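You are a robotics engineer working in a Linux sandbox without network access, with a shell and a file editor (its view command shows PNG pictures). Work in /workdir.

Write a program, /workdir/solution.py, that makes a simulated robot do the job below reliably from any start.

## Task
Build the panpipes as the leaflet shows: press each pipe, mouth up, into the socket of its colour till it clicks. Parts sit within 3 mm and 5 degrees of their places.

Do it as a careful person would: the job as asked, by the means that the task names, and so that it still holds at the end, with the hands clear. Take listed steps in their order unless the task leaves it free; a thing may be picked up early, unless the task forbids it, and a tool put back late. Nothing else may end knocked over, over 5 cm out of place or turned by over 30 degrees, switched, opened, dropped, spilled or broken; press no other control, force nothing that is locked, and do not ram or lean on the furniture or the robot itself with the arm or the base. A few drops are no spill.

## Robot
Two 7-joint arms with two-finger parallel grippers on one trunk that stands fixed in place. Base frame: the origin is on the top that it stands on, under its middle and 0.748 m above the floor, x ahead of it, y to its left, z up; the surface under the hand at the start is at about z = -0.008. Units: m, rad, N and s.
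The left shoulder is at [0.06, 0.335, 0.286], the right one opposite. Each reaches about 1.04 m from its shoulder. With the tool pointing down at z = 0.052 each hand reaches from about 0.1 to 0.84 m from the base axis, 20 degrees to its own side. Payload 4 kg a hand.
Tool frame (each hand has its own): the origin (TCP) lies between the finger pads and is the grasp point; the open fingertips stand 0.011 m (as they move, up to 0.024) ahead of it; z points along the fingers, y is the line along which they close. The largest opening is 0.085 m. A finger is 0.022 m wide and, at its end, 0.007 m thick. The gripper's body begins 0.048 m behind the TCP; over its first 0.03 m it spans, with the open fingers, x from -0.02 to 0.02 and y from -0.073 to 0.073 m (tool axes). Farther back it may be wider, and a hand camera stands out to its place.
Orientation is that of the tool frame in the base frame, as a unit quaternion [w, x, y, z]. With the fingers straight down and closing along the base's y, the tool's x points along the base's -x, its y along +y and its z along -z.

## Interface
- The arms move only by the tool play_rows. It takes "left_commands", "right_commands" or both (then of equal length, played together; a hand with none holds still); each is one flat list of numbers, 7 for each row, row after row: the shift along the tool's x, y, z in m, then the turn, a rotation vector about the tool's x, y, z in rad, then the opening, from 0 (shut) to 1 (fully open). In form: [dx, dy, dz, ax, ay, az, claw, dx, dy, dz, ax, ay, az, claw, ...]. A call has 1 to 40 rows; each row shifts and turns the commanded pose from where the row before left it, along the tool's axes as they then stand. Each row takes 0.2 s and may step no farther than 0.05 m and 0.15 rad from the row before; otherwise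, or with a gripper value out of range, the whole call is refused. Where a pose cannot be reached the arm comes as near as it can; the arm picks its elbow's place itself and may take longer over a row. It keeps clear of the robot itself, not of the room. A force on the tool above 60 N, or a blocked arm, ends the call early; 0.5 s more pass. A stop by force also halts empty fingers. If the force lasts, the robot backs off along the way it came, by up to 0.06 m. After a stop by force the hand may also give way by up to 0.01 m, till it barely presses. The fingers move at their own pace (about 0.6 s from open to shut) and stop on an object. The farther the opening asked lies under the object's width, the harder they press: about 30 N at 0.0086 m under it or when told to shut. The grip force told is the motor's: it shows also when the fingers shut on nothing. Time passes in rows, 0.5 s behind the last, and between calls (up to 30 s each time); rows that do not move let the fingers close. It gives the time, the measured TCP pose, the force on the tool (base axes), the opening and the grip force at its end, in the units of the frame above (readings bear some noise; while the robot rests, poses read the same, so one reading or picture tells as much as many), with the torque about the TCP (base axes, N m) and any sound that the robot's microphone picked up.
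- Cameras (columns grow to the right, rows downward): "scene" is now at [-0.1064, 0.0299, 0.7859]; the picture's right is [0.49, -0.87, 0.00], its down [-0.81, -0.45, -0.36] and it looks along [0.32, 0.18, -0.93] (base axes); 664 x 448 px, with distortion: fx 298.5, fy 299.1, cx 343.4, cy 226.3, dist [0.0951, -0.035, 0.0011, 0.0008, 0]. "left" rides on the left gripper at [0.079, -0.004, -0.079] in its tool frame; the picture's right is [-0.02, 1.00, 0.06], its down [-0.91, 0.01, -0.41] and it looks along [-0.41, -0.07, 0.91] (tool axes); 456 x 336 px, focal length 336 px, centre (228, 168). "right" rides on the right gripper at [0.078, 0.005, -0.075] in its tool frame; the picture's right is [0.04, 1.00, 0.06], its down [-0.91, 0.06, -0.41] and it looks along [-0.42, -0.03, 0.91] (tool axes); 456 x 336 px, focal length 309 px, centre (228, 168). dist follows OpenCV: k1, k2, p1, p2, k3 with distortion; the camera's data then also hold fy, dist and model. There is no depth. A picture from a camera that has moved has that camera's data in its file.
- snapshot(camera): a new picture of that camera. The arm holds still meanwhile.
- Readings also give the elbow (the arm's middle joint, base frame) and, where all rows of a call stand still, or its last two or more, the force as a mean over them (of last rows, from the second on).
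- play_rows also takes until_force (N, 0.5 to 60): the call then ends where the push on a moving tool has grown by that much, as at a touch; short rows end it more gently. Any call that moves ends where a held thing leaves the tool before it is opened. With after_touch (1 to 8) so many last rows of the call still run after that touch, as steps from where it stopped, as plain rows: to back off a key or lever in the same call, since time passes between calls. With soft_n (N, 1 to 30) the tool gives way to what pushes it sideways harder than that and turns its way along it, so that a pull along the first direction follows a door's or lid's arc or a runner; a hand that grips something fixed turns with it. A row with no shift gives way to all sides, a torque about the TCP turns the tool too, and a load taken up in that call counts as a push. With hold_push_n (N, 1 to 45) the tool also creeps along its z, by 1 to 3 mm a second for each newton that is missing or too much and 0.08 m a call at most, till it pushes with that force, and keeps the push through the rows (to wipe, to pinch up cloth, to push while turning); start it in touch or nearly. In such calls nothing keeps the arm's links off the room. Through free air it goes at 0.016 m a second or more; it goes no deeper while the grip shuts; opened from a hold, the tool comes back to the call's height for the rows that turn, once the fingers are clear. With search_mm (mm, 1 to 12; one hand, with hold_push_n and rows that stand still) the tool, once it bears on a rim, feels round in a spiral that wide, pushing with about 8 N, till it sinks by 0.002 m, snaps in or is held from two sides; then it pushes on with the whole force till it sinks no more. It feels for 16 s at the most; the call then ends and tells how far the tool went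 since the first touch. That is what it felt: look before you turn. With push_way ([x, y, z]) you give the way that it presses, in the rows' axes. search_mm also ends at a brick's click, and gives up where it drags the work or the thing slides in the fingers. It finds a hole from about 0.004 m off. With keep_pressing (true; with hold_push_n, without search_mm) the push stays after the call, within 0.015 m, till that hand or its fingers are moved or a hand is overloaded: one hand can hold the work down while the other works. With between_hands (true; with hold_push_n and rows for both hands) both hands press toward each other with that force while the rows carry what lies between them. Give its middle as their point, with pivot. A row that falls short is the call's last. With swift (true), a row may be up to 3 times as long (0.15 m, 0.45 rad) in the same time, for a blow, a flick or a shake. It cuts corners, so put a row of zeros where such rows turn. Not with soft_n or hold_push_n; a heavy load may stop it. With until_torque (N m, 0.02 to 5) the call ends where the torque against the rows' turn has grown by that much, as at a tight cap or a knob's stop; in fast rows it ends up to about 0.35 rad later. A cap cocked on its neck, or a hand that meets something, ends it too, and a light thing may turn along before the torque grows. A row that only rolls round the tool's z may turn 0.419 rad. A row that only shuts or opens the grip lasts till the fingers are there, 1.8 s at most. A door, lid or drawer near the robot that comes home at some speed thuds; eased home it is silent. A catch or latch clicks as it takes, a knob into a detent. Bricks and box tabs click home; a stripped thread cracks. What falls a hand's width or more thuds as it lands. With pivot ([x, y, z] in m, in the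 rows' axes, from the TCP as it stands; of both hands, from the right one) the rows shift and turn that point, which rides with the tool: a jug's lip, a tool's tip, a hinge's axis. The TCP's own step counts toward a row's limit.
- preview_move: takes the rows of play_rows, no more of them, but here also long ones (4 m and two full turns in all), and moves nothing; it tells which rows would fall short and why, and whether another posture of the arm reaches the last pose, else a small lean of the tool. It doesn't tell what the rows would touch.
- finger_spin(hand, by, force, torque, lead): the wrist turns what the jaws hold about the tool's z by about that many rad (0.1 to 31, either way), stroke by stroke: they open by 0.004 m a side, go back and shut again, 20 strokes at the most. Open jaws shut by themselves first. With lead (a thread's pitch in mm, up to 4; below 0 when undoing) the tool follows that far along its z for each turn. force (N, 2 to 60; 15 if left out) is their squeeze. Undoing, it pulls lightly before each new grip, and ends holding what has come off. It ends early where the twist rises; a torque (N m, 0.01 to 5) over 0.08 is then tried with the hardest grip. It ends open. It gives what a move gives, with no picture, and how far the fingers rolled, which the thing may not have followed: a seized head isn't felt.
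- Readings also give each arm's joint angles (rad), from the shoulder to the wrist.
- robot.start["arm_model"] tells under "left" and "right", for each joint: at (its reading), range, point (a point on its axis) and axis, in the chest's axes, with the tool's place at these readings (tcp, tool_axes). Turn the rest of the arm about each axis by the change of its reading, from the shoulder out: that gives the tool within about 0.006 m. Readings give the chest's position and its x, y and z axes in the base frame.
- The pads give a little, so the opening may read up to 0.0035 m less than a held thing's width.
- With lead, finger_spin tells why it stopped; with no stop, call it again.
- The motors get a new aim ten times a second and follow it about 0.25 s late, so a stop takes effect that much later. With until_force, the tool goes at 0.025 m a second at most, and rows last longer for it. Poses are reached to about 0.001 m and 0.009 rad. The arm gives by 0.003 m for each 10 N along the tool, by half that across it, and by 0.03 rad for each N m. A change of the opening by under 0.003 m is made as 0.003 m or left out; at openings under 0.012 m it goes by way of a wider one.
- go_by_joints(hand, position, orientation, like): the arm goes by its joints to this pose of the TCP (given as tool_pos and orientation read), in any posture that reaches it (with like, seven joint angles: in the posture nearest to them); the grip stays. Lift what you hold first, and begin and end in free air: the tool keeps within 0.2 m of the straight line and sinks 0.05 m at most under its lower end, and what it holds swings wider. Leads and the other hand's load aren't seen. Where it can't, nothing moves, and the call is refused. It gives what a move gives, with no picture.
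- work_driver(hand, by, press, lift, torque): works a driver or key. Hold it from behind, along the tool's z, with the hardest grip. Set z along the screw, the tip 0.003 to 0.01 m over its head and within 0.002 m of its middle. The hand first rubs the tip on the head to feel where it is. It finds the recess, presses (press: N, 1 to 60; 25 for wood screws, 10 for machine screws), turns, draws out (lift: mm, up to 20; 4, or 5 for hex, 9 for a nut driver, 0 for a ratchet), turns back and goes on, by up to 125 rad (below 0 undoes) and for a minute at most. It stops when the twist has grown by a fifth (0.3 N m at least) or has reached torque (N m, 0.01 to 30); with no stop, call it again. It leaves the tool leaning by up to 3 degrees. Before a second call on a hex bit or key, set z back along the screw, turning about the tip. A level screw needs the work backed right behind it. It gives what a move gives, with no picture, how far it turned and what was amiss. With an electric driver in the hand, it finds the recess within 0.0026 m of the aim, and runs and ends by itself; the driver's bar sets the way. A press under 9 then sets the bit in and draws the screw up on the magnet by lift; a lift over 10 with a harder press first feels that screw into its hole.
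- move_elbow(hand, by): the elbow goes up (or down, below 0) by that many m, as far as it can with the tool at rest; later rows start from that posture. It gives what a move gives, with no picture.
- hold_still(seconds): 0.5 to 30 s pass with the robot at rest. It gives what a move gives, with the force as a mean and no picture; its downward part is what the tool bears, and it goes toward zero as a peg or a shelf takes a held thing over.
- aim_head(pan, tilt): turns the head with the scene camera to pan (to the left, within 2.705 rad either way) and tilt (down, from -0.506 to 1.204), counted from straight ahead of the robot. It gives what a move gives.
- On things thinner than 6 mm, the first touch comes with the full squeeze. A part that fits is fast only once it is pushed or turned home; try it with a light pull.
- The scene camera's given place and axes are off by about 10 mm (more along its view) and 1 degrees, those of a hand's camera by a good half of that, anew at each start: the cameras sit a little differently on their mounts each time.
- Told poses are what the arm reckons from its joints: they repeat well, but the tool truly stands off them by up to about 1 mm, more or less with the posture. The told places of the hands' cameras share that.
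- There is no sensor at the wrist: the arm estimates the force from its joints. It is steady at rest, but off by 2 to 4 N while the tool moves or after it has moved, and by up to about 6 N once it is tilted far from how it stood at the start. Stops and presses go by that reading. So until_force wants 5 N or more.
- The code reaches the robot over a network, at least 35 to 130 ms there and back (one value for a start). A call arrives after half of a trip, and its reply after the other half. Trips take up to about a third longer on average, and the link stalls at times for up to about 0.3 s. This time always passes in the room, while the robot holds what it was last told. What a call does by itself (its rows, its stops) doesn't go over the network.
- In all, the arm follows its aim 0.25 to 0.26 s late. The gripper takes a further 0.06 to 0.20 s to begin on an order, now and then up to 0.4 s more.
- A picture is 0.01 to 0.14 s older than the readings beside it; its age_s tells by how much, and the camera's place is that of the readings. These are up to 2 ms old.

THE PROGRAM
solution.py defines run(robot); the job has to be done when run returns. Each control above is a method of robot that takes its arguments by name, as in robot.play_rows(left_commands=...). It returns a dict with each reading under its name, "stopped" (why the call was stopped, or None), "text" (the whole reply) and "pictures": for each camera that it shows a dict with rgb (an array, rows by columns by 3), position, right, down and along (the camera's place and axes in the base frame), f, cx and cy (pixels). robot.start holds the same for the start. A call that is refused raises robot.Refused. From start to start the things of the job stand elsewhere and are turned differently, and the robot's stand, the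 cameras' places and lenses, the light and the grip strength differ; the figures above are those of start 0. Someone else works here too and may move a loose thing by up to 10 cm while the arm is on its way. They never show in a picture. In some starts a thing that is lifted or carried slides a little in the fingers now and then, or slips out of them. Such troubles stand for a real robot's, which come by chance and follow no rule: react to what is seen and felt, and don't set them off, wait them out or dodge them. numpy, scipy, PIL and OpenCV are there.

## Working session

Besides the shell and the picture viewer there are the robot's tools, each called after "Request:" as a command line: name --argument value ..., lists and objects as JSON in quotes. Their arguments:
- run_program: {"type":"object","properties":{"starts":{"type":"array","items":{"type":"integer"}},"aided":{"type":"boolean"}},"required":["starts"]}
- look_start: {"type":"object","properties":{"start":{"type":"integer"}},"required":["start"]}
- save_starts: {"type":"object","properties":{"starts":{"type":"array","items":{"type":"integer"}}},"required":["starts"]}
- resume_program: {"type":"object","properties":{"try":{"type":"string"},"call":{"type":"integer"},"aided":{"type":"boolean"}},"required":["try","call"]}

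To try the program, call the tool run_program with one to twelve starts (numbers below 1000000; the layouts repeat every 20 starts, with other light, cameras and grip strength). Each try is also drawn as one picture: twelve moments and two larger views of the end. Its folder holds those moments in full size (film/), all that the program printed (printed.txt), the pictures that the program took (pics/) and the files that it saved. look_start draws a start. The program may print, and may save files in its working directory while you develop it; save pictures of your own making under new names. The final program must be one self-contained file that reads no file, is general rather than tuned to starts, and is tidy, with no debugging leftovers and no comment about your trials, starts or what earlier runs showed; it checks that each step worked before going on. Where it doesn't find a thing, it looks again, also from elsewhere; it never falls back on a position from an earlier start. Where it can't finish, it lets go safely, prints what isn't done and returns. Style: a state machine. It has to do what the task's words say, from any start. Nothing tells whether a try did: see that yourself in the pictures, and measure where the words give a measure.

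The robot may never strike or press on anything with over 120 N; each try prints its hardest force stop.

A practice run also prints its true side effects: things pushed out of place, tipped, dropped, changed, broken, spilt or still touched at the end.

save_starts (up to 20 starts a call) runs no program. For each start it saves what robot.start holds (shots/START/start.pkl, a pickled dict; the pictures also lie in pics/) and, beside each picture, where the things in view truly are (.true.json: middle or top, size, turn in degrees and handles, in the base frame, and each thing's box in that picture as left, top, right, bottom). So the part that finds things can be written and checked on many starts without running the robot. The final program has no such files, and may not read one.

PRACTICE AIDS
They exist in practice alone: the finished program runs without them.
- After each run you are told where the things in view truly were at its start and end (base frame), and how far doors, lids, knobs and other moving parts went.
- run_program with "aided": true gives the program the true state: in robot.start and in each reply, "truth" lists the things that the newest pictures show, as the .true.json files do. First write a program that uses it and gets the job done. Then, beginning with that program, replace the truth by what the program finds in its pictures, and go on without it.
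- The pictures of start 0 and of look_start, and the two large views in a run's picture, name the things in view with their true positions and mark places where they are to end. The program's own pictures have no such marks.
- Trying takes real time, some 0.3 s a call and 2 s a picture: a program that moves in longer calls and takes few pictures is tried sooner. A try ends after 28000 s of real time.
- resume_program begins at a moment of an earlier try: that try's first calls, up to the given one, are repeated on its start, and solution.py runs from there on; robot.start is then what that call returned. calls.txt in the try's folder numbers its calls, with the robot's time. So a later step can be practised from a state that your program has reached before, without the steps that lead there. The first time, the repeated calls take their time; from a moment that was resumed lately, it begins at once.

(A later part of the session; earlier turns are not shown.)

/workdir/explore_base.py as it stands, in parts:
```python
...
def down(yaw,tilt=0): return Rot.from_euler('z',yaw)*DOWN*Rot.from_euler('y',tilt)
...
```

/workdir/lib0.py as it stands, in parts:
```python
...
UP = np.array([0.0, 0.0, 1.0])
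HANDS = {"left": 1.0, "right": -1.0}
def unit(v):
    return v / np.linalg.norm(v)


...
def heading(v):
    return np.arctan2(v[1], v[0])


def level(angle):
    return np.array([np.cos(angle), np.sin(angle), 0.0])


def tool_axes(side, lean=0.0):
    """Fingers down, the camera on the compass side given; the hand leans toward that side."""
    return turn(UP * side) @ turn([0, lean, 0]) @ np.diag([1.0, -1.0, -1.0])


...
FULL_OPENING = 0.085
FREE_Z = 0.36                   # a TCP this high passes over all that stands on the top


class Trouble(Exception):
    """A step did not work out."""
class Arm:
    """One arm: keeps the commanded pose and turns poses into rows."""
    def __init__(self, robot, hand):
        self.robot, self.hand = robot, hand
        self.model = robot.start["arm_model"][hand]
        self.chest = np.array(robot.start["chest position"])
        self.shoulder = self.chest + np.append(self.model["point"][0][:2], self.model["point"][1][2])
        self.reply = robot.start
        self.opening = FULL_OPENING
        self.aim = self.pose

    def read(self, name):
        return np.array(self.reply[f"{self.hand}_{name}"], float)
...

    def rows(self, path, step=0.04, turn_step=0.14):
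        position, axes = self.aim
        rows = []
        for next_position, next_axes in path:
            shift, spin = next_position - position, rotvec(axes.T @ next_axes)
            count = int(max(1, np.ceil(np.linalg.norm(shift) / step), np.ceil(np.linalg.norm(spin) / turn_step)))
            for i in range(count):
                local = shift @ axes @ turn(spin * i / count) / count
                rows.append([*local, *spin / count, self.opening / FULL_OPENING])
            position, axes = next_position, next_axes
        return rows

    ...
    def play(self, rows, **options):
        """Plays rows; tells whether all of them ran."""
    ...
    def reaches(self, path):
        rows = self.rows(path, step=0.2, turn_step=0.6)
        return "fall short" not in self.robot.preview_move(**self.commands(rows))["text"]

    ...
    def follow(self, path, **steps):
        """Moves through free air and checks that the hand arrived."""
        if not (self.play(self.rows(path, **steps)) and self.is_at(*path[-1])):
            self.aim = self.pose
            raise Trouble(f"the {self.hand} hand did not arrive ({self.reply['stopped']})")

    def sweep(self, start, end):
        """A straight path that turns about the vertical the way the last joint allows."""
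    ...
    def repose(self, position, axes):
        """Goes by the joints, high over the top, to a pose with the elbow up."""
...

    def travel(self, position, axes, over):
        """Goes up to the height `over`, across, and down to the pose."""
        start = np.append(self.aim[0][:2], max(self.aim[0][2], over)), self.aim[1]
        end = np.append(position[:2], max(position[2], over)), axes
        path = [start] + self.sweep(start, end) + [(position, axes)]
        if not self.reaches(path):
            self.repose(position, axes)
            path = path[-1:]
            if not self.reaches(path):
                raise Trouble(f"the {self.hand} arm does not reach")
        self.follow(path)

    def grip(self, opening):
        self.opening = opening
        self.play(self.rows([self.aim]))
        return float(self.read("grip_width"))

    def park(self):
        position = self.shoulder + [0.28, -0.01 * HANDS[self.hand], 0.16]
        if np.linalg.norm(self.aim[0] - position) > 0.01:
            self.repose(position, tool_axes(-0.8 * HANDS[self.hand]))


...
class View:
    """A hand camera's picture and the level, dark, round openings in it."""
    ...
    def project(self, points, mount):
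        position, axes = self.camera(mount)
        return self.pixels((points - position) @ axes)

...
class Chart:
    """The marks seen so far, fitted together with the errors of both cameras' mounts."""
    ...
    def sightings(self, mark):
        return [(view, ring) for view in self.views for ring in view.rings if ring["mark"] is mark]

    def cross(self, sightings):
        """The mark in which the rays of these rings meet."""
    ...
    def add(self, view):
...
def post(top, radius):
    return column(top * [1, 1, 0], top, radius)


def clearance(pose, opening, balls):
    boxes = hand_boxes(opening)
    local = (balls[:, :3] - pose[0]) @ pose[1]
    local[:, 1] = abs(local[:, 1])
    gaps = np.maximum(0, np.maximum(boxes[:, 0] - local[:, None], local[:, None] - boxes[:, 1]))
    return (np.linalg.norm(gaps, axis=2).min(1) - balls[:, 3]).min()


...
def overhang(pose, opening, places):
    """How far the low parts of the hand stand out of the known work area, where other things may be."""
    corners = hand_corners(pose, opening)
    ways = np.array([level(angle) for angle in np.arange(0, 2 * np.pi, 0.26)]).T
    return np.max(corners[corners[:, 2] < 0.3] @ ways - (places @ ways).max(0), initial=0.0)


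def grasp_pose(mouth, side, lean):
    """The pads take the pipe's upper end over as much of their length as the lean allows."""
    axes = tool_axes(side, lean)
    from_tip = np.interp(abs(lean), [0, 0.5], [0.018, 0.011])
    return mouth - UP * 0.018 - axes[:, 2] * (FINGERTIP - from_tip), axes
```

```bash
cd /workdir && python - <<'E'
import re
p='src/10_arm.py'; s=open(p).read()
s=s.replace('''        self.aim = self.pose

    def read(''','''        self.aim = position, axes = self.pose
        picture = robot.start["pictures"][hand]
        self.eye, self.gaze = (picture["position"] - position) @ axes, picture["along"] @ axes

    def read(''')
s=s.replace('''    def rows(self, path,''','''    def sight(self, target, side, lean, distance):
        """The pose from which the hand's camera looks at the target."""
        axes = tool_axes(side, lean)
        return target - axes @ (self.eye + distance * self.gaze), axes

    def rows(self, path,''')
s=s.replace('''    def travel(self, position, axes, over):
        """Goes up to the height `over`, across, and down to the pose."""
        start = np.append(self.aim[0][:2], max(self.aim[0][2], over)), self.aim[1]
        end = np.append(position[:2], max(position[2], over)), axes
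        path = [start] + self.sweep(start, end) + [(position, axes)]
        if not self.reaches(path):
            self.repose(position, axes)
            path = path[-1:]
''','''    def arch(self, start, end, over):
        """A path up to the height `over`, across, and down."""
        raised = [(np.append(position[:2], max(position[2], over)), axes) for position, axes in (start, end)]
        return [raised[0]] + self.sweep(*raised) + [end]

    def travel(self, pose, over=CLEAR_Z):
        path = self.arch(self.aim, pose, over)
        if not self.reaches(path):
            self.repose(*pose)
            path = path[-1:]
''')
s=s.replace('''    def grip(self, opening):''','''    def feel(self, shift, force=6.0):
        """Moves slowly till the hand meets something; tells whether it did."""
        start, axes = self.aim
        before = self.pose[0]
        if self.play(self.rows([(start + shift, axes)], step=0.002), until_force=force):
            return False
        self.aim = start + unit(shift) * ((self.pose[0] - before) @ unit(shift)), axes
        return True

    def grip(self, opening):''')
s=s.replace('''FREE_Z = 0.36                   # a TCP this high passes over all that stands on the top
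''','''CLEAR_Z = 0.30                  # an empty hand this high passes over the work
FREE_Z = 0.36                   # and this high over all that stands on the top
''')
open(p,'w').write(s)
p='src/40_plan.py'; s=open(p).read()
s=s.replace("[0, 0.5], [0.018, 0.011]","[0, 0.3], [0.012, 0.007]")
s+='''

def shortfall(value, wanted):
    return max(0.0, 1 - value / wanted) ** 2
'''
open(p,'w').write(s)
E
cat > src/50_job.py <<'E'

# ---------------------------------------------------------------- the job

COLOURS = ("purple", "blue", "teal", "green", "yellow", "orange", "red")    # the leaflet's order
LONG_TO_SHORT = 1.8             # the longest pipe against the shortest
SOCKET_DEPTH = 0.125            # against the longest pipe
SOCKET_PLAY = 0.0009
HARDEST_PUSH = 54.0
ARM_GIVE = np.array([0.00015, 0.00015, 0.0004])     # m per N along the tool's axes


class Pipe:
    def __init__(self, colour, mouth, socket, length, depth):
        self.colour, self.mouth, self.socket = colour, mouth, socket
        self.length, self.depth = length, depth
        self.radius = socket.radius - SOCKET_PLAY
        self.seated = False
        self.tries = 0

    @property
    def home(self):
        """Where the mouth is to end."""
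        return self.socket.at + UP * (self.length - self.depth)


def find_sockets(marks):
    """The longest chain of marks that nearly touch, from the highest to the lowest."""
    chains = []
    for mark in marks:
        joined = [chain for chain in chains if any(np.linalg.norm((mark.at - m.at)[:2]) < 0.03 for m in chain)]
        chains = [chain for chain in chains if chain not in joined] + [sum(joined, [mark])]
    return sorted(max(chains, key=len, default=[]), key=lambda mark: -mark.at[2])


def pair_up(marks):
    """The pipes with their sockets: the longer a pipe, the lower its socket, so that the mouths end level."""
    sockets = find_sockets(marks)
    mouths = [mark for mark in marks if mark not in sockets]
    if len(sockets) != len(COLOURS) or len(mouths) < len(COLOURS):
        return []
    sums = np.add.outer([socket.at[2] for socket in sockets], [mouth.at[2] for mouth in mouths])
    misses = min((abs(sums - total) for total in sums.ravel()), key=lambda miss: miss.min(1).max())
    if misses.min(1).max() > 0.003:
        return []
    drops = np.array([sockets[0].at[2] - socket.at[2] for socket in sockets])
    lengths = drops + drops[-1] / (LONG_TO_SHORT - 1)
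    return [Pipe(colour, mouths[which], socket, length, SOCKET_DEPTH * lengths[-1])
            for colour, which, socket, length in zip(COLOURS, misses.argmin(1), sockets, lengths)]


class Job:
    """The state machine: each state does one step, checks it and returns the next state."""

    def __init__(self, robot):
        self.robot = robot
        self.arms = [Arm(robot, hand) for hand in HANDS]
        self.chart = Chart()
        self.pipes = []
        self.arm = self.pipe = self.hold = None

    def run(self):
        state = self.survey
        while state:
            try:
                state = state()
            except Trouble as trouble:
                print(f"{state.__name__}: {trouble}")
                state = None if state == self.finish else self.finish

    # ---- helpers

    def use(self, arm):
        """Only one arm is over the work at a time."""
        for other in self.arms:
            if other is not arm:
                other.park()
        self.arm = arm

    def snapshot(self):
        hand = self.arm.hand
        return View(hand, self.robot.snapshot(camera=hand)["pictures"][hand])

    def look(self, target, side, lean=0.0, distance=0.33):
        """Adds a picture of the target to the chart, if the arm gets there."""
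        pose = self.arm.sight(target, side, lean, distance)
        if self.arm.slack(*pose) > 0.05 and self.arm.reaches(self.arm.arch(self.arm.aim, pose, 0.25)):
            self.arm.travel(pose, 0.25)
            self.chart.add(self.snapshot())

    def obstacles(self):
        """The other pipes, the trunk and the arms' stands, as balls."""
        posts = [(pipe.home if pipe.seated else pipe.mouth.at, pipe.radius)
                 for pipe in self.pipes if pipe is not self.pipe]
        posts += [(np.array([-0.01, 0, 0.2]), 0.055), (np.array([-0.03, 0, 0.8]), 0.04)]
        posts += [(arm.shoulder + UP * 0.03, 0.055) for arm in self.arms]
        return np.vstack([post(*each) for each in posts])

    def ways(self):
        """Ways to take the pipe and to set it in with the same hold, the best first."""
        pipe, balls = self.pipe, self.obstacles()
        places = np.array([[0, 0, 0]] + [mark.at for each in self.pipes for mark in (each.mouth, each.socket)])
        row = heading(self.pipes[0].socket.at - self.pipes[-1].socket.at)

        def rated(arm, poses, opening, room):
            for pose in poses:
                slack = arm.slack(*pose)
                gap = clearance(pose, opening, balls) if slack > 0.06 else 0.0
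                if gap > 0.3 * room:
                    yield (3 * shortfall(gap, room) + 2 * shortfall(slack, 0.2) + 0.1 * arm.twist(*pose) ** 2
                           + 40 * max(0.0, overhang(pose, opening, places) - 0.06)), pose

        ways = []
        for arm, lean in itertools.product(self.arms, np.radians(np.arange(-37.5, 38, 7.5))):
            takes = [grasp_pose(pipe.mouth.at, side, lean) for side in np.radians(np.arange(0, 360, 10))]
            seats = [grasp_pose(pipe.home, row + side, lean) for side in (0, np.pi)]
            takes = sorted(rated(arm, takes, 2 * pipe.radius + 0.014, 0.015), key=lambda way: way[0])[:2]
            for (cost, take), (more, seat) in itertools.product(takes, rated(arm, seats, 2 * pipe.radius, 0.004)):
                ways.append((cost + more + 2 * abs(lean), arm, take, seat))
        return [way[1:] for way in sorted(ways, key=lambda way: way[0])]

    def carry_height(self):
        tallest = max((pipe.home if pipe.seated else pipe.mouth.at)[2] for pipe in self.pipes)
        return max(CLEAR_Z, tallest + self.pipe.length + 0.01)

    def tip(self):
        position, axes = self.arm.pose
        return position + axes @ self.hold[1]

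    def set_tip(self, target):
        """Brings the held pipe's tip to the target, going by the measured pose."""
        for _ in range(3):
            miss = target - self.tip()
            if np.linalg.norm(miss) < 0.0005:
                break
            self.arm.follow([(self.arm.aim[0] + miss, self.arm.aim[1])], step=0.01)

    # ---- states

    def survey(self):
        for arm in self.arms:
            arm.park()
        for arm in self.arms:
            self.use(arm)
            out = HANDS[arm.hand]
            for x, y in ((0.33, 0.27), (0.18, 0.25), (0.19, 0.13), (0.32, 0.12), (0.22, -0.03)):
                self.look(np.array([x, out * y, 0.12]), -out * np.pi / 2)
            for twist, lean in ((0, -0.2), (-1.1, -0.6), (-2.2, 0), (-1, 0.1), (0.9, 0), (1.3, -0.6), (2.3, -0.1)):
                sockets = find_sockets(self.chart.marks)
                if len(sockets) > 1:
                    shoe = np.mean([socket.at for socket in sockets], axis=0)
                    self.look(shoe, heading(shoe - arm.shoulder) + out * twist, lean, 0.24)
        self.pipes = pair_up(self.chart.marks)
        if not self.pipes:
            raise Trouble("not all pipes and sockets were found")
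        return self.choose

    def choose(self):
        self.pipe = next((pipe for pipe in self.pipes if not pipe.seated), None)
        return self.approach if self.pipe else self.finish

    def approach(self):
        for arm, take, seat in self.ways()[:8]:
            self.use(arm)
            hover = take[0] + UP * 0.05, take[1]
            arm.opening = 2 * self.pipe.radius + 0.014
            try:
                arm.travel(hover)
            except Trouble:
                continue
            if arm.reaches([take] + arm.arch(take, seat, self.carry_height())):
                before = self.pipe.mouth.at
                self.chart.add(self.snapshot())
                self.take, self.seat = (take[0] + self.pipe.mouth.at - before, take[1]), seat
                return self.grasp
        raise Trouble(f"no hand gets at the {self.pipe.colour} pipe")

    def grasp(self):
        arm, pipe = self.arm, self.pipe
        arm.follow([(self.take[0] + UP * 0.038, self.take[1])], step=0.01)
        if arm.feel(self.take[0] - arm.pose[0], 8):
            raise Trouble("the fingers met something")
        width = arm.grip(0)
        if abs(width - 2 * pipe.radius) > 0.004:
            raise Trouble(f"the fingers missed the {pipe.colour} pipe")
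        position, axes = arm.pose
        self.hold = (np.array([pipe.mouth.at, pipe.mouth.at - UP * pipe.length]) - position) @ axes * [1, 0, 1]
        return self.carry

    def carry(self):
        arm, pipe = self.arm, self.pipe
        arm.follow([(arm.aim[0] + UP * 0.05, arm.aim[1])], step=0.012)
        hover = pipe.socket.at + UP * 0.02 - self.seat[1] @ self.hold[1], self.seat[1]
        arm.travel(hover, self.carry_height())
        if arm.read("grip_width") < pipe.radius:
            raise Trouble(f"the {pipe.colour} pipe slipped out")
        return self.insert

    def insert(self):
        arm, pipe = self.arm, self.pipe
        offsets = [np.zeros(3)] + [0.0025 * level(angle) for angle in np.arange(6) * np.pi / 3]
        for offset in offsets:
            self.set_tip(pipe.socket.at + offset + UP * 0.005)
            arm.feel(-UP * (pipe.depth + 0.015))
            if self.tip()[2] < pipe.socket.at[2] - 0.6 * pipe.depth:
                return self.press
            arm.follow([(arm.aim[0] + UP * (pipe.socket.at[2] + 0.005 - self.tip()[2]), arm.aim[1])], step=0.005)
        raise Trouble(f"the {pipe.colour} pipe does not find its socket")

    def press(self):
        arm = self.arm
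        start, axes = arm.aim
        touch = arm.pose[0]
        clicked = "snap" in arm.reply["text"]
        for push in np.arange(12.0, 80.0, 5.0):
            if clicked or arm.read("force")[2] > HARDEST_PUSH - 5 or touch[2] - arm.pose[0][2] > 0.005:
                break
            arm.play(arm.rows([(start - axes @ (ARM_GIVE * (UP @ axes)) * push, axes)], step=0.003))
            clicked = "snap" in arm.reply["text"]
        arm.play(arm.rows([(start + UP * (arm.pose[0][2] - touch[2]), axes)], step=0.005))
        self.pipe.seated = clicked
        return self.release

    def release(self):
        arm = self.arm
        arm.grip(2 * self.pipe.radius + 0.012)
        self.hold = None
        arm.follow([(arm.aim[0] + UP * 0.06, arm.aim[1])], step=0.015)
        if not self.pipe.seated:
            raise Trouble(f"the {self.pipe.colour} pipe did not click")
        return self.choose

    def finish(self):
        for arm in self.arms:
            arm.park()
        left = [colour for colour in COLOURS if not any(pipe.seated for pipe in self.pipes if pipe.colour == colour)]
        print("Not pressed home: " + ", ".join(left) if left else "All pipes have clicked home.")
E
cat > src/60_run.py <<'E'


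def run(robot):
    Job(robot).run()
E
cat > src/dbg.py <<'E'


import pickle, time, traceback
class Tap:
    """Debug wrapper that logs every call."""
    def __init__(s, robot):
        s.robot=robot; s.start=robot.start; s.Refused=robot.Refused; s.log=[('start',{},robot.start)]; s.n=0; s.truth={}
        s.out=open('dbg.txt','w'); s.note(robot.start)
    def p(s,*a): print(*a,file=s.out,flush=True)
    def note(s,r):
        for t in r.get('truth',[]) or []: s.truth[t['name']]=t
    def __getattr__(s,name):
        f=getattr(s.robot,name)
        def g(**k):
            s.n+=1
            try: r=f(**k)
            except s.Refused as e:
                s.p(' #',s.n,name,'REFUSED',e); raise
            s.log.append((name,k,r)); s.note(r)
            h=k.get('hand') or ('left' if 'left_commands' in k else 'right')
            opt={a:b for a,b in k.items() if 'commands' not in a and a not in('hand','position','orientation','like')}
            if name=='preview_move':
                if 'fall short' in r['text']: s.p(' #',s.n,'preview',r['text'][:200])
            elif name=='snapshot': s.p(' #',s.n,'snap',k['camera'])
            else:
                extra=[l[:150] for l in r['text'].split('\n') if not l.startswith(('left_','right_','time_s','chest','head pan','left joints allow','right joints allow'))]
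                s.p(' #',s.n,'%.1f'%r['time_s'],name[:4],h[0],r[h+'_tool_pos'],'F',r[h+'_force'],'T',r[h+'_ft_torque'],'w',r[h+'_grip_width'],r[h+'_grasp_force'],'el %.3f'%r[h+'_elbow'][1],'q',np.round(r[h+'_joint angles'],2).tolist(),opt or '',extra or '')
            return r
        return g
    def save(s): pickle.dump(s.log,open('log.pkl','wb'))

def spy(job,tap,name):
    f=getattr(job,name)
    def g(*a,**k):
        tap.p('==',name,job.pipe.colour if job.pipe else '')
        r=f(*a,**k)
        if tap.truth and job.pipe and name in TRUTH_AFTER:
            tap.snapshot(camera=job.arm.hand); t=tap.truth[job.pipe.colour+' banded pipe']; p,R=job.arm.pose
            tap.p('TRUTH',name,job.pipe.colour,t['centre'],'tilt',t['tilt'],t['foot_top_z'],'in hand',((t['centre']-p)@R*1e3).round(1),
                  '' if job.hold is None else 'believed %s'%(job.hold.mean(0)*1e3).round(1),'len %.1f/%.1f'%(job.pipe.length*1e3,t['size'][2]*1e3),'home',job.pipe.home.round(4))
        return r
    g.__name__=name
    setattr(job,name,g)
TRUTH_AFTER=('grasp','carry','release')
def run(robot):
    tap=Tap(robot)
    try:
        job=Job(tap)
        for n in 'survey choose approach grasp carry insert press release finish'.split(): spy(job,tap,n)
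        job.run()
    finally:
        tap.save()
        E=np.array([[r['left_elbow'][1],r['right_elbow'][1]] for _,_,r in tap.log if 'left_elbow' in r]); print('elbows',E[:,0].max(),E[:,1].min(),'calls',tap.n)
E
cat > build.sh <<'E'
#!/bin/bash
cd /workdir
cat src/[0-5]*.py > lib0.py
if [ "$1" = dbg ]; then cat lib0.py src/dbg.py $2 > solution.py; else cat lib0.py src/60_run.py > solution.py; fi
python -m py_compile solution.py && wc -l solution.py
E
cat > pr.sh <<'E'
#!/bin/bash
sed -E -e 's/ q \[[^]]*\]//' -e "s/\((right|left) hand\): the force on the tool changed by as much as was asked.*/FORCE/" "$1/dbg.txt"
E
chmod +x build.sh; ./build.sh dbg
```

```text
796 solution.py
```

Request:
run_program --starts '[0,1,2]' --aided true

```text
start 0: the program ran to its end; ended at 340 s after 272 calls; force stops 0; side effects: none; picture: runs/010_start0/film.png
truly, at the start (base frame, m): red banded pipe middle [0.248, 0.277, 0.096], turned -79.0 degrees; orange banded pipe middle [0.226, -0.156, 0.087], turned -79.0 degrees; yellow banded pipe middle [0.088, 0.245, 0.078], turned -79.0 degrees; green banded pipe middle [0.194, 0.266, 0.074], turned -79.0 degrees; teal banded pipe middle [0.141, 0.255, 0.067], turned -79.0 degrees; blue banded pipe middle [0.279, -0.145, 0.061], turned -79.0 degrees; purple banded pipe middle [0.172, -0.167, 0.056], turned -79.0 degrees; leaflet middle [0.446, -0.002, 0.118], turned -72.0 degrees; panpipe shoe middle [0.142, 0.041, 0.067], turned -79.0 degrees
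truly, at the end (base frame, m): red banded pipe middle [0.128, 0.108, 0.111], turned -37.0 degrees; orange banded pipe middle [0.133, 0.083, 0.12], turned -26.0 degrees; yellow banded pipe middle [0.138, 0.059, 0.129], turned 70.0 degrees; green banded pipe middle [0.143, 0.037, 0.132], turned 45.0 degrees; teal banded pipe middle [0.147, 0.015, 0.139], turned 45.0 degrees; blue banded pipe middle [0.152, -0.006, 0.146], turned -127.0 degrees; purple banded pipe middle [0.156, -0.027, 0.151], turned -107.0 degrees
All pipes have clicked home.
elbows 0.3848 -0.3739 calls 272

start 1: the program ran to its end; ended at 364 s after 308 calls; force stops 0; side effects: none; picture: runs/010_start1/film.png
truly, at the start (base frame, m): red banded pipe middle [0.329, 0.25, 0.091], turned -81.0 degrees; orange banded pipe middle [0.3, -0.181, 0.082], turned -81.0 degrees; yellow banded pipe middle [0.348, -0.173, 0.075], turned -81.0 degrees; green banded pipe middle [0.281, 0.242, 0.072], turned -81.0 degrees; teal banded pipe middle [0.252, -0.188, 0.065], turned -81.0 degrees; blue banded pipe middle [0.233, 0.234, 0.06], turned -81.0 degrees; purple banded pipe middle [0.185, 0.226, 0.055], turned -81.0 degrees; leaflet middle [0.498, -0.041, 0.136], turned -80.0 degrees; panpipe shoe middle [0.223, 0.02, 0.065], turned -81.0 degrees
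truly, at the end (base frame, m): red banded pipe middle [0.214, 0.079, 0.104], turned -42.0 degrees; orange banded pipe middle [0.218, 0.057, 0.112], turned -31.0 degrees; yellow banded pipe middle [0.221, 0.035, 0.12], turned -11.0 degrees; green banded pipe middle [0.225, 0.015, 0.123], turned -161.0 degrees; teal banded pipe middle [0.228, -0.005, 0.13], turned 159.0 degrees; blue banded pipe middle [0.231, -0.024, 0.135], turned 38.0 degrees; purple banded pipe middle [0.234, -0.042, 0.14], turned 39.0 degrees; washing-up liquid middle [0.499, -0.441, 0.111], turned 129.0 degrees
All pipes have clicked home.
elbows 0.413 -0.414 calls 308

start 2: the program ran to its end; ended at 125 s after 103 calls; force stops 0; side effects: none; picture: runs/010_start2/film.png
truly, at the start (base frame, m): red banded pipe middle [0.388, 0.181, 0.092], turned -99.0 degrees; orange banded pipe middle [0.222, -0.219, 0.083], turned -99.0 degrees; yellow banded pipe middle [0.273, -0.227, 0.075], turned -99.0 degrees; green banded pipe middle [0.337, 0.188, 0.071], turned -99.0 degrees; teal banded pipe middle [0.286, 0.196, 0.065], turned -99.0 degrees; blue banded pipe middle [0.236, 0.204, 0.059], turned -99.0 degrees; purple banded pipe middle [0.172, -0.211, 0.054], turned -99.0 degrees; spray bottle middle [0.583, 0.256, 0.129], turned 12.0 degrees; leaflet middle [0.523, -0.134, 0.132], turned -90.0 degrees; panpipe shoe middle [0.212, -0.005, 0.065], turned -99.0 degrees
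truly, at the end (base frame, m): red banded pipe middle [0.388, 0.181, 0.092], turned -99.0 degrees; orange banded pipe middle [0.222, -0.219, 0.083], turned -99.0 degrees; yellow banded pipe middle [0.273, -0.227, 0.075], turned -99.0 degrees; green banded pipe middle [0.337, 0.188, 0.071], turned -99.0 degrees; teal banded pipe middle [0.286, 0.196, 0.065], turned -99.0 degrees; blue banded pipe middle [0.236, 0.204, 0.059], turned -99.0 degrees; purple banded pipe middle [0.172, -0.211, 0.054], turned -99.0 degrees; spray bottle middle [0.583, 0.256, 0.129], turned 12.0 degrees; leaflet middle [0.523, -0.134, 0.132], turned -90.0 degrees
survey: not all pipes and sockets were found
Not pressed home: purple, blue, teal, green, yellow, orange, red
elbows 0.3782 -0.38 calls 103
```

View /workdir/runs/010_start0/film.png

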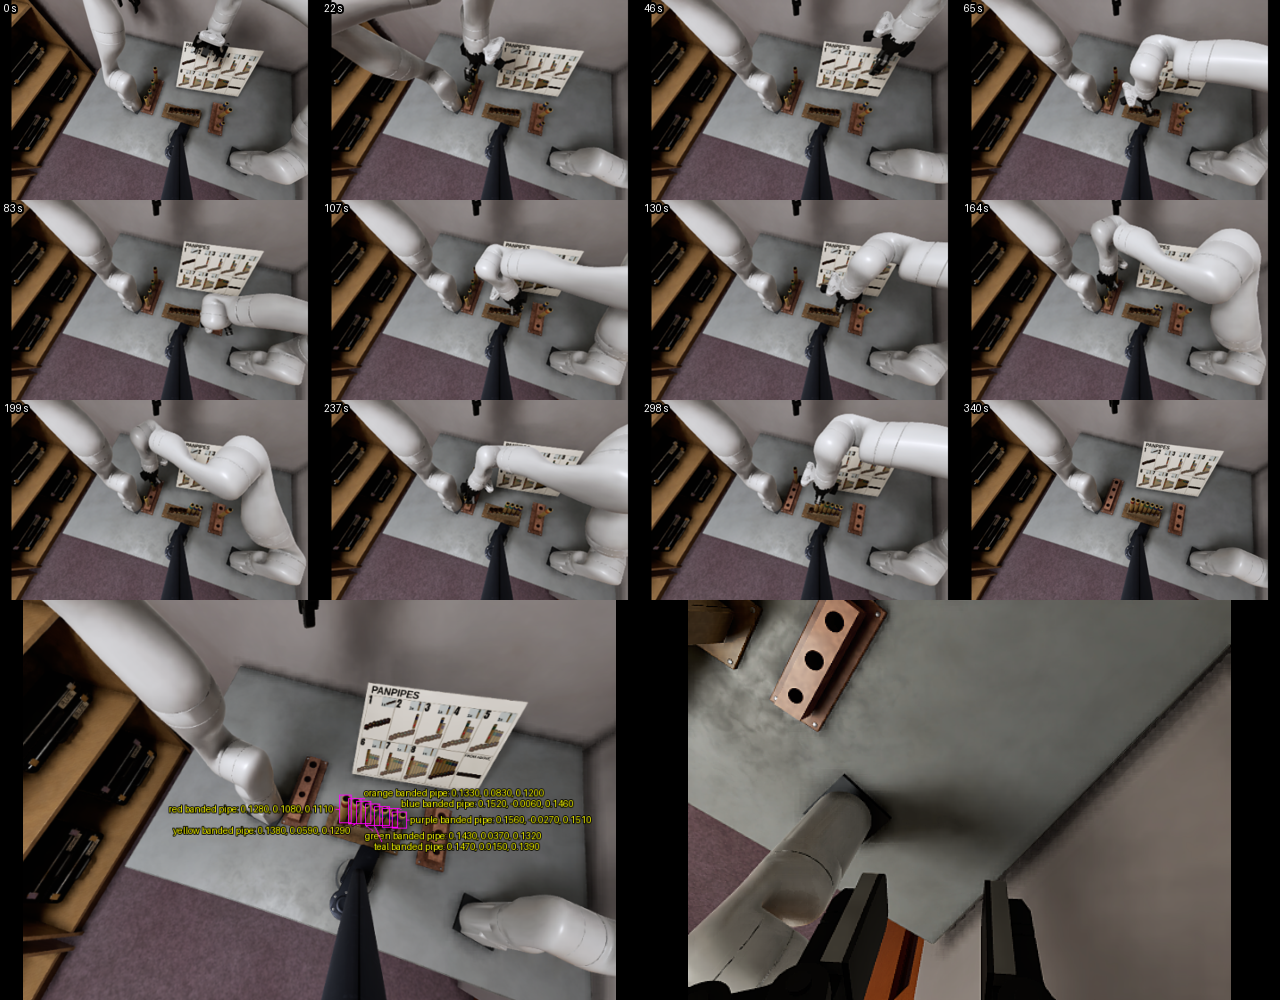

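```bash
cd /workdir && ./pr.sh runs/010_start0 | sed -n '/== approach purple/,/== approach teal/p' | cut -c1-200; for s in 0 1; do ./pr.sh runs/010_start$s | grep -E "TRUTH (carry|rel)|heard" | cut -c1-200; done
```

```text
== approach purple
 # 73 83.4 play r [0.167, -0.1613, 0.1505] F [-0.8, -2.1, -0.9] T [0.16, -0.13, 0.11] w 0.0304 0.1 el -0.203  
 # 75 snap right
== grasp purple
 # 76 85.2 play r [0.167, -0.1613, 0.1387] F [0.1, -0.7, 1.3] T [0.16, 0.01, 0.01] w 0.0304 0.1 el -0.191  
 # 77 89.6 play r [0.1668, -0.1604, 0.1011] F [-0.2, -0.8, 1.1] T [0.16, 0.0, 0.17] w 0.0304 0.1 el -0.148 {'until_force': 8} 
 # 78 90.5 play r [0.1668, -0.1604, 0.1012] F [-0.1, -0.8, 1.3] T [0.17, -0.01, 0.16] w 0.0161 29.1 el -0.148  
 # 79 snap right
TRUTH grasp purple [0.172, -0.167, 0.056] tilt 0 [0.005, 0.106] in hand [15.4 -0.4 43.3] believed [16.1  0.  44.3] len 100.4/101.0 home [ 0.1553 -0.027   0.2011]
== carry purple
 # 80 92.2 play r [0.1665, -0.1606, 0.1514] F [0.5, -1.1, -1.6] T [-0.06, -0.02, -0.13] w 0.0161 29.4 el -0.205  
 # 82 95.1 play r [0.1541, -0.0188, 0.2401] F [0.1, -0.6, 0.3] T [0.06, 0.03, -0.12] w 0.0161 29.7 el -0.140  
 # 83 snap right
TRUTH carry purple [0.156, -0.028, 0.194] tilt 0 [0.143, 0.245] in hand [14.8 -0.1 44.6] believed [16.1  0.  44.3] len 100.4/101.0 home [ 0.1553 -0.027   0.2011]
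== insert purple
 # 84 96.2 play r [0.1535, -0.02, 0.2246] F [1.3, 0.3, -0.5] T [-0.24, 0.2, -0.07] w 0.0161 29.9 el -0.134  
 # 85 97.0 play r [0.1527, -0.019, 0.2248] F [0.5, 0.4, -0.4] T [-0.17, 0.09, -0.03] w 0.0161 29.8 el -0.134  
 # 86 97.8 play r [0.1537, -0.0185, 0.2248] F [0.1, 0.2, -0.7] T [-0.2, 0.03, 0.0] w 0.0161 29.6 el -0.133  
 # 87 101.6 play r [0.1537, -0.0181, 0.1982] F [-0.3, -0.7, 1.1] T [0.04, -0.01, 0.11] w 0.0161 30.0 el -0.120 {'until_force': 6.0} ["stopped in row 16 FORCE
== press purple
 # 88 102.6 play r [0.154, -0.0182, 0.1981] F [-1.3, -0.2, 10.1] T [-0.05, 0.03, 0.12] w 0.0161 30.0 el -0.121  
 # 89 103.4 play r [0.1539, -0.0187, 0.198] F [-1.5, 1.0, 14.0] T [-0.11, -0.06, 0.08] w 0.0161 30.0 el -0.122  
 # 90 104.2 play r [0.1539, -0.0188, 0.198] F [-1.4, 1.1, 16.9] T [-0.13, -0.06, 0.08] w 0.0161 30.0 el -0.122  
 # 91 105.0 play r [0.1539, -0.0189, 0.1979] F [-1.6, 0.8, 21.5] T [-0.19, -0.04, 0.08] w 0.0161 29.7 el -0.122  
 # 92 105.8 play r [0.154, -0.019, 0.1979] F [-2.4, 1.6, 26.7] T [-0.21, -0.01, 0.07] w 0.0161 29.7 el -0.122  
 # 93 106.6 play r [0.154, -0.019, 0.1979] F [-2.6, 1.5, 28.8] T [-0.24, 0.01, 0.08] w 0.0161 29.4 el -0.122  
 # 94 107.4 play r [0.154, -0.0189, 0.1978] F [-2.8, 1.1, 33.6] T [-0.29, 0.01, 0.06] w 0.0161 30.1 el -0.122  
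 # 95 108.2 play r [0.1541, -0.019, 0.1978] F [-3.5, 1.8, 36.3] T [-0.27, 0.04, 0.06] w 0.0161 29.7 el -0.122  
 # 96 109.0 play r [0.154, -0.0192, 0.197] F [-2.2, 2.3, 38.5] T [-0.21, 0.06, 0.05] w 0.0161 29.5 el -0.122  ['heard: snap']
 # 97 110.4 play r [0.1539, -0.0186, 0.1971] F [-0.5, -1.0, 0.3] T [-0.08, -0.04, 0.06] w 0.0161 29.7 el -0.119  
== release purple
 # 98 111.4 play r [0.1539, -0.0186, 0.197] F [-0.5, -0.8, -0.3] T [0.01, -0.05, 0.04] w 0.028 0.0 el -0.119  
 # 99 112.8 play r [0.1534, -0.0186, 0.257] F [0.2, 0.1, -1.2] T [-0.04, -0.07, -0.13] w 0.028 0.1 el -0.147  
 # 100 snap right
TRUTH release purple [0.156, -0.027, 0.151] tilt 0 [0.101, 0.202] in hand [45.4  0.6 96.2]  len 100.4/101.0 home [ 0.1553 -0.027   0.2011]
== choose purple
== approach blue
 # 102 116.8 play r [0.2793, -0.1451, 0.1594] F [2.1, -1.5, 1.9] T [0.11, 0.3, -0.08] w 0.0308 0.1 el -0.275  
 # 104 snap right
== grasp blue
 # 105 119.0 play r [0.2792, -0.1448, 0.148] F [1.8, -1.0, 0.6] T [0.02, 0.29, -0.15] w 0.0308 0.1 el -0.267  
 # 106 123.4 play r [0.2794, -0.1445, 0.11] F [1.5, -0.4, 0.1] T [-0.08, 0.15, -0.13] w 0.0308 0.0 el -0.239 {'until_force': 8} 
 # 107 124.8 play r [0.2794, -0.1445, 0.11] F [1.6, -0.3, 0.3] T [-0.08, 0.16, -0.14] w 0.0171 30.2 el -0.239  
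 # 108 snap right
TRUTH grasp blue [0.279, -0.145, 0.061] tilt 0 [0.005, 0.118] in hand [ 0.2 -0.6 49. ] believed [ 0.2  0.  48.5] len 111.7/113.0 home [ 0.1511 -0.0068  0.2012]
== carry blue
 # 109 126.5 play r [0.2794, -0.1449, 0.1602] F [1.0, -1.0, 0.0] T [0.06, 0.17, -0.26] w 0.0171 29.6 el -0.277  
 # 111 130.4 play r [0.1518, -0.0068, 0.2351] F [1.1, -1.8, 0.6] T [0.28, 0.17, -0.25] w 0.0171 30.3 el -0.273  
 # 112 snap right
TRUTH carry blue [0.152, -0.007, 0.186] tilt 0 [0.13, 0.242] in hand [-0.3 -0.1 49.1] believed [ 0.2  0.  48.5] len 111.7/113.0 home [ 0.1511 -0.0068  0.2012]
== insert blue
 # 113 131.5 play r [0.1501, -0.0073, 0.2218] F [1.6, -0.7, 2.1] T [0.06, 0.24, -0.06] w 0.0171 30.2 el -0.266  
 # 114 132.3 play r [0.1507, -0.0074, 0.2205] F [1.4, -0.7, 1.9] T [0.08, 0.21, -0.01] w 0.0171 29.7 el -0.265  
 # 115 133.1 play r [0.1505, -0.0074, 0.2218] F [1.3, -0.9, 1.2] T [0.15, 0.18, -0.08] w 0.0171 29.9 el -0.266  
 # 116 136.6 play r [0.151, -0.0069, 0.1959] F [1.6, -0.5, 0.9] T [0.07, 0.27, -0.07] w 0.0171 29.8 el -0.251 {'until_force': 6.0} ["stopped in row 15 FORCE
== press blue
 # 117 137.6 play r [0.1511, -0.0065, 0.1959] F [1.0, -2.8, 12.1] T [-0.15, 0.33, -0.07] w 0.0171 29.8 el -0.250  
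 # 118 138.4 play r [0.1512, -0.0064, 0.1957] F [0.5, -4.7, 18.4] T [-0.12, 0.35, -0.07] w 0.0171 29.4 el -0.249  
 # 119 139.2 play r [0.1514, -0.0065, 0.1957] F [0.1, -3.8, 19.6] T [-0.14, 0.4, -0.07] w 0.0171 29.6 el -0.249  
 # 120 140.0 play r [0.1513, -0.0064, 0.1956] F [-1.1, -5.2, 26.4] T [-0.16, 0.37, -0.07] w 0.0171 29.2 el -0.250  
 # 121 140.8 play r [0.1511, -0.0064, 0.1956] F [-0.5, -5.1, 28.7] T [-0.17, 0.32, -0.08] w 0.0171 29.5 el -0.250  
 # 122 141.6 play r [0.1512, -0.0059, 0.1955] F [-0.9, -6.4, 35.4] T [-0.24, 0.36, -0.09] w 0.0171 29.7 el -0.250  
 # 123 142.4 play r [0.1508, -0.0054, 0.1956] F [-0.9, -6.4, 36.9] T [-0.23, 0.34, -0.07] w 0.0171 30.0 el -0.250  
 # 124 143.2 play r [0.1509, -0.0045, 0.1952] F [-1.6, -6.4, 41.5] T [-0.22, 0.38, -0.06] w 0.0171 29.6 el -0.250  
 # 125 143.9 play r [0.1509, -0.0045, 0.1952] F [-1.8, -8.3, 46.3] T [-0.2, 0.39, -0.06] w 0.0171 30.0 el -0.250  
 # 126 144.7 play r [0.1511, -0.0059, 0.194] F [-0.4, -10.0, 48.4] T [-0.09, 0.51, -0.04] w 0.0171 29.9 el -0.251  ['heard: snap']
 # 127 146.3 play r [0.1506, -0.007, 0.1943] F [1.6, 0.4, 0.8] T [0.55, 0.23, -0.04] w 0.0171 29.7 el -0.253  
== release blue
 # 128 147.5 play r [0.1506, -0.0068, 0.1943] F [1.6, -0.6, 0.7] T [0.24, 0.39, -0.04] w 0.0287 0.0 el -0.249  
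 # 129 148.9 play r [0.1512, -0.0074, 0.2548] F [0.3, -1.6, -0.6] T [0.31, 0.02, -0.16] w 0.0287 0.0 el -0.282  
 # 130 snap right
TRUTH release blue [0.151, -0.007, 0.146] tilt 0 [0.089, 0.202] in hand [  0.2  -0.5 108.8]  len 111.7/113.0 home [ 0.1511 -0.0068  0.2012]
== choose blue
== approach teal
TRUTH carry purple [0.156, -0.028, 0.194] tilt 0 [0.143, 0.245] in hand [14.8 -0.1 44.6] believed [16.1  0.  44.3] len 100.4/101.0 home [ 0.1553 -0.027   0.2011]
 # 96 109.0 play r [0.154, -0.0192, 0.197] F [-2.2, 2.3, 38.5] T [-0.21, 0.06, 0.05] w 0.0161 29.5 el -0.122  ['heard: snap']
TRUTH release purple [0.156, -0.027, 0.151] tilt 0 [0.101, 0.202] in hand [45.4  0.6 96.2]  len 100.4/101.0 home [ 0.1553 -0.027   0.2011]
TRUTH carry blue [0.152, -0.007, 0.186] tilt 0 [0.13, 0.242] in hand [-0.3 -0.1 49.1] believed [ 0.2  0.  48.5] len 111.7/113.0 home [ 0.1511 -0.0068  0.2012]
 # 126 144.7 play r [0.1511, -0.0059, 0.194] F [-0.4, -10.0, 48.4] T [-0.09, 0.51, -0.04] w 0.0171 29.9 el -0.251  ['heard: snap']
TRUTH release blue [0.151, -0.007, 0.146] tilt 0 [0.089, 0.202] in hand [  0.2  -0.5 108.8]  len 111.7/113.0 home [ 0.1511 -0.0068  0.2012]
TRUTH carry teal [0.148, 0.015, 0.177] tilt 0 [0.115, 0.24] in hand [ 6.2  0.1 61.1] believed [ 6.2  0.  57.6] len 124.3/125.0 home [0.1469 0.0144 0.2011]
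 # 154 182.7 play r [0.1468, 0.0171, 0.2004] F [-1.1, -5.2, 40.8] T [-0.33, 0.45, -0.14] w 0.0175 29.4 el -0.204  ['heard: snap']
TRUTH release teal [0.147, 0.015, 0.139] tilt 0 [0.077, 0.202] in hand [ 14.2   0.5 120.4]  len 124.3/125.0 home [0.1469 0.0144 0.2011]
TRUTH carry green [0.143, 0.038, 0.171] tilt 0 [0.101, 0.24] in hand [-0.1  0.1 63.3] believed [ 0.3  0.  62.1] len 138.5/139.0 home [0.1424 0.0363 0.2012]
 # 181 219.9 play r [0.1424, 0.0373, 0.1982] F [-0.7, -8.1, 40.8] T [-0.21, 0.4, -0.11] w 0.0185 29.7 el -0.221  ['heard: snap']
TRUTH release green [0.143, 0.036, 0.132] tilt 0 [0.063, 0.202] in hand [  0.3   1.2 126.9]  len 138.5/139.0 home [0.1424 0.0363 0.2012]
TRUTH carry yellow [0.139, 0.06, 0.167] tilt 0 [0.094, 0.241] in hand [20.6  0.6 68.6] believed [21.2  0.  66.9] len 146.1/147.0 home [0.1378 0.0591 0.2012]
 # 211 261.0 play r [0.137, 0.0644, 0.1999] F [-1.0, 0.1, 38.7] T [0.02, 0.21, -0.07] w 0.0192 29.8 el -0.100  ['heard: snap']
TRUTH release yellow [0.139, 0.059, 0.129] tilt 0 [0.055, 0.202] in hand [ 44.    1.1 124.4]  len 146.1/147.0 home [0.1378 0.0591 0.2012]
TRUTH carry orange [0.134, 0.086, 0.161] tilt 0 [0.079, 0.243] in hand [ 0.   0.3 74.8] believed [ 0.3  0.  74.4] len 162.5/163.0 home [0.1331 0.0827 0.2013]
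 # 238 293.8 play r [0.1338, 0.0847, 0.1948] F [0.0, -7.1, 38.6] T [-0.09, 0.54, -0.07] w 0.0203 29.6 el -0.184  ['heard: snap']
TRUTH release orange [0.134, 0.083, 0.12] tilt 0 [0.039, 0.202] in hand [  0.3   1.  134.8]  len 162.5/163.0 home [0.1331 0.0827 0.2013]
TRUTH carry red [0.128, 0.107, 0.153] tilt 0 [0.062, 0.244] in hand [ 0.3 -0.5 84.1] believed [ 0.5  0.  83.8] len 180.8/182.0 home [0.1285 0.1068 0.2011]
 # 266 332.0 play l [0.1289, 0.1065, 0.1947] F [-5.9, 6.1, 41.1] T [0.24, 0.01, 0.05] w 0.0213 30.3 el 0.254  ['heard: snap']
TRUTH release red [0.128, 0.108, 0.111] tilt 0 [0.02, 0.202] in hand [-8.000e-01 -1.000e-01  1.432e+02]  len 180.8/182.0 home [0.1285 0.1068 0.2011]
TRUTH carry purple [0.235, -0.043, 0.18] tilt 0 [0.135, 0.225] in hand [-0.7 -0.2 38. ] believed [-0.7  0.  37.9] len 90.5/91.0 home [ 0.234  -0.0419  0.1854]
 # 125 136.5 play r [0.2344, -0.0409, 0.178] F [-4.4, -6.3, 43.0] T [-0.47, 0.34, 0.05] w 0.0145 58.8 el -0.261  ['heard: snap']
TRUTH release purple [0.234, -0.042, 0.14] tilt 0 [0.095, 0.186] in hand [-0.5 -0.4 98.3]  len 90.5/91.0 home [ 0.234  -0.0419  0.1854]
TRUTH carry blue [0.231, -0.025, 0.175] tilt 0 [0.124, 0.225] in hand [-0.2 -0.1 44.9] believed [-0.   0.  44.7] len 100.4/101.0 home [ 0.2309 -0.0236  0.1854]
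 # 153 171.8 play r [0.2312, -0.0222, 0.1807] F [-3.6, -7.2, 40.5] T [-0.41, 0.32, -0.09] w 0.0151 58.3 el -0.251  ['heard: snap']
TRUTH release blue [0.231, -0.023, 0.135] tilt 0 [0.085, 0.186] in hand [3.000e-01 1.000e-01 1.062e+02]  len 100.4/101.0 home [ 0.2309 -0.0236  0.1854]
TRUTH carry teal [0.228, -0.004, 0.171] tilt 1 [0.115, 0.227] in hand [-0.  -0.1 48.3] believed [-0.4  0.  49.3] len 111.7/112.0 home [ 0.2278 -0.0046  0.1855]
 # 182 212.2 play l [0.2282, -0.0059, 0.1786] F [-4.5, 9.6, 46.8] T [0.49, 0.03, -0.03] w 0.0159 58.3 el 0.245  ['heard: snap']
TRUTH release teal [0.228, -0.004, 0.13] tilt 0 [0.074, 0.186] in hand [-4.000e-01  1.000e-01  1.088e+02]  len 111.7/112.0 home [ 0.2278 -0.0046  0.1855]
TRUTH carry green [0.224, 0.015, 0.163] tilt 0 [0.101, 0.226] in hand [ 0.2 -0.4 55.6] believed [ 0.1  0.  55.6] len 124.2/124.0 home [0.2247 0.0152 0.1854]
 # 215 249.1 play l [0.2241, 0.0144, 0.1789] F [-3.6, 7.7, 38.4] T [0.19, 0.07, 0.04] w 0.0165 59.1 el 0.262  ['heard: snap']
TRUTH release green [0.224, 0.015, 0.123] tilt 0 [0.061, 0.186] in hand [  0.7   0.3 116.1]  len 124.2/124.0 home [0.2247 0.0152 0.1854]
TRUTH carry yellow [0.22, 0.035, 0.16] tilt 0 [0.094, 0.226] in hand [-0.3 -0.2 58.6] believed [-0.1  0.  58.5] len 131.1/131.0 home [0.2213 0.0358 0.1855]
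 # 242 281.7 play l [0.2214, 0.0341, 0.1782] F [-3.3, 7.9, 39.1] T [0.45, 0.17, 0.06] w 0.0177 59.0 el 0.274  ['heard: snap']
TRUTH release yellow [0.221, 0.035, 0.12] tilt 0 [0.054, 0.186] in hand [  0.5  -0.2 118.3]  len 131.1/131.0 home [0.2213 0.0358 0.1855]
TRUTH carry orange [0.216, 0.054, 0.152] tilt 0 [0.079, 0.225] in hand [ 0.3 -1.  65.6] believed [ 1.   0.  65.9] len 146.3/146.0 home [0.2178 0.057  0.1856]
 # 273 319.3 play r [0.2173, 0.0584, 0.1781] F [-1.3, -5.6, 42.5] T [-0.72, 0.19, -0.01] w 0.0183 59.1 el -0.198  ['heard: snap']
TRUTH release orange [0.217, 0.057, 0.112] tilt 0 [0.039, 0.186] in hand [ 1.000e-01 -3.000e-01  1.269e+02]  len 146.3/146.0 home [0.2178 0.057  0.1856]
TRUTH carry red [0.215, 0.076, 0.145] tilt 0 [0.064, 0.227] in hand [ 0.  -0.1 75. ] believed [-0.8  0.  74.7] len 162.8/163.0 home [0.2142 0.0791 0.1856]
 # 302 356.5 play l [0.2145, 0.0767, 0.1787] F [-4.9, 7.0, 41.0] T [0.19, 0.16, -0.07] w 0.0188 58.5 el 0.295  ['heard: snap']
TRUTH release red [0.214, 0.079, 0.104] tilt 0 [0.023, 0.186] in hand [ -1.1   1.1 135.1]  len 162.8/163.0 home [0.2142 0.0791 0.1856]
```

```bash
cd /workdir && cat > t_chart.py <<'E'
import pickle,sys,time,json,re
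from lib0 import *
np.set_printoptions(suppress=True,linewidth=200)
def load(d):
    log=pickle.load(open(d+'/log.pkl','rb'));T={t['name']:t for t in log[0][2].get('truth',[])}
    return log,T,[View(k['camera'],r['pictures'][k['camera']]) for n,k,r in log if n=='snapshot' and k['camera']!='scene']
if __name__=='__main__':
  N=int(sys.argv[1])
  for d in sys.argv[2:]:
    log,T,V=load(d);c=Chart();t=time.time();o=[]
    for v in V[:N]:
        c.add(v);o.append('%s%d:%d/%.1f'%(v.hand[0],len(v.rings),len(c.marks),c.doubt[v.hand]*1e3))
    print(d,' '.join(o),'t',round(time.time()-t,1))
    for h in HANDS: print(h,(c.mounts[h]*1e3).round(1))
    for m in sorted(c.marks,key=lambda m:m.at[1]):
        S=c.sightings(m);e=np.array([v.project(m.at,c.mounts[v.hand])-g['pixel'] for v,g in S]);s=''
        if T:
          sh=T['panpipe shoe'];u=level(np.radians(sh['yaw']));L=T['red banded pipe']['size'][2]
          n=min([n for n in T if 'banded' in n],key=lambda n:np.linalg.norm(m.at[:2]-T[n]['centre'][:2]))
          dd=m.at-[*T[n]['centre'][:2],T[n]['foot_top_z'][1]]
          if np.linalg.norm(dd)<.02: s=f"{n[:6]} err {(dd*1e3).round(1)} r/R {2*m.radius/T[n]['size'][0]:.2f}"
          else:
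            q=m.at-sh['centre'];s=f"along/L {q@u/L:.3f} across {np.cross(u,q)[2]*1e3:.1f} belowtop/L {(sh['foot_top_z'][1]-m.at[2])/L:.3f} r/L {m.radius/L:.4f}"
        print('  ',(m.at*1e3).round(1),'r %.1f n %s rms %.2f'%(m.radius*1e3,''.join(v.hand[0] for v,g in S),np.sqrt((e**2).mean())),np.median([g['rim'] for v,g in S],0).round(),s)
E
python t_chart.py 99 runs/010_start2
```

```text
runs/010_start2 l5:0/20.0 l3:3/20.0 l11:4/20.0 l11:7/20.0 l8:7/20.0 l8:8/12.7 l8:10/5.2 l8:10/4.1 l4:10/4.0 l7:10/4.0 l7:10/3.8 l7:10/3.8 r4:10/20.0 r3:13/20.0 r11:13/7.7 r8:13/7.1 r9:13/7.0 r8:14/5.9 r6:14/4.5 r6:14/4.1 r7:14/4.1 r9:14/4.0 r8:14/3.8 r8:15/3.7 t 21.7
left [-4.3 -1.2  8.6  4.2 -2.3 -4.8  0.4  0.3 -0.2]
right [ -9.    0.4  -7.2   5.7   2.  -11.7  -0.4  -0.3   0.2]
   [ 273.5 -226.9  143.9] r 6.2 n rrrr rms 0.17 [124.  97.  51.] yellow err [ 0.5  0.1 -0.1] r/R 0.65
   [ 222.6 -219.1  159.6] r 6.7 n rrr rms 0.14 [144. 113.  60.] orange err [ 0.6 -0.1 -0.4] r/R 0.71
   [ 171.9 -211.1  101.1] r 4.6 n rrr rms 0.14 [132. 103.  54.] purple err [-0.1 -0.1 -0.9] r/R 0.62
   [202.2 -69.6 117.3] r 8.3 n llllllllrrrrrrrrr rms 0.24 [55. 31. 17.] along/L 0.380 across 0.4 belowtop/L 0.004 r/L 0.0484
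   [201.1 -55.2  32.3] r 11.8 n ll rms 0.46 [40. 21. 11.] along/L 0.298 across -2.9 belowtop/L 0.498 r/L 0.0686
   [195.4 -38.6  60.7] r 10.2 n rr rms 0.17 [109.  84.  66.] along/L 0.208 across -11.1 belowtop/L 0.333 r/L 0.0594
   [213.4 -29.7 151.2] r 6.8 n llrr rms 3.08 [41. 21. 12.] along/L 0.141 across 5.3 belowtop/L -0.193 r/L 0.0396
   [211.5  -9.2  81.6] r 9.4 n llllllllrrrrrrrrrr rms 0.18 [49. 26. 14.] along/L 0.024 across 0.2 belowtop/L 0.211 r/L 0.0546
   [214.9  12.4  74.4] r 9.7 n llllllllllrrrrrrrrrr rms 0.19 [62. 39. 24.] along/L -0.103 across 0.1 belowtop/L 0.254 r/L 0.0567
   [218.2  35.   58.5] r 10.1 n llllllllrrrrrr rms 0.17 [66. 44. 31.] along/L -0.235 across -0.1 belowtop/L 0.346 r/L 0.0585
   [221.9  58.3  40.8] r 10.5 n lllllrrrrr rms 0.19 [58. 39. 26.] along/L -0.372 across -0.1 belowtop/L 0.449 r/L 0.0612
   [388.3 181.3 176.8] r 6.8 n lll rms 0.26 [98. 74. 33.] red ba err [ 0.3  0.3 -1.2] r/R 0.68
   [337.4 189.  135.5] r 5.6 n llll rms 0.42 [83. 61. 26.] green  err [ 0.4  1.  -1.5] r/R 0.62
   [286.3 196.6 123.2] r 4.9 n llll rms 0.16 [89. 65. 27.] teal b err [ 0.3  0.6 -0.8] r/R 0.57
   [235.6 204.3 111.4] r 4.5 n llll rms 0.14 [77. 58. 22.] blue b err [-0.4  0.3 -0.6] r/R 0.56
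```

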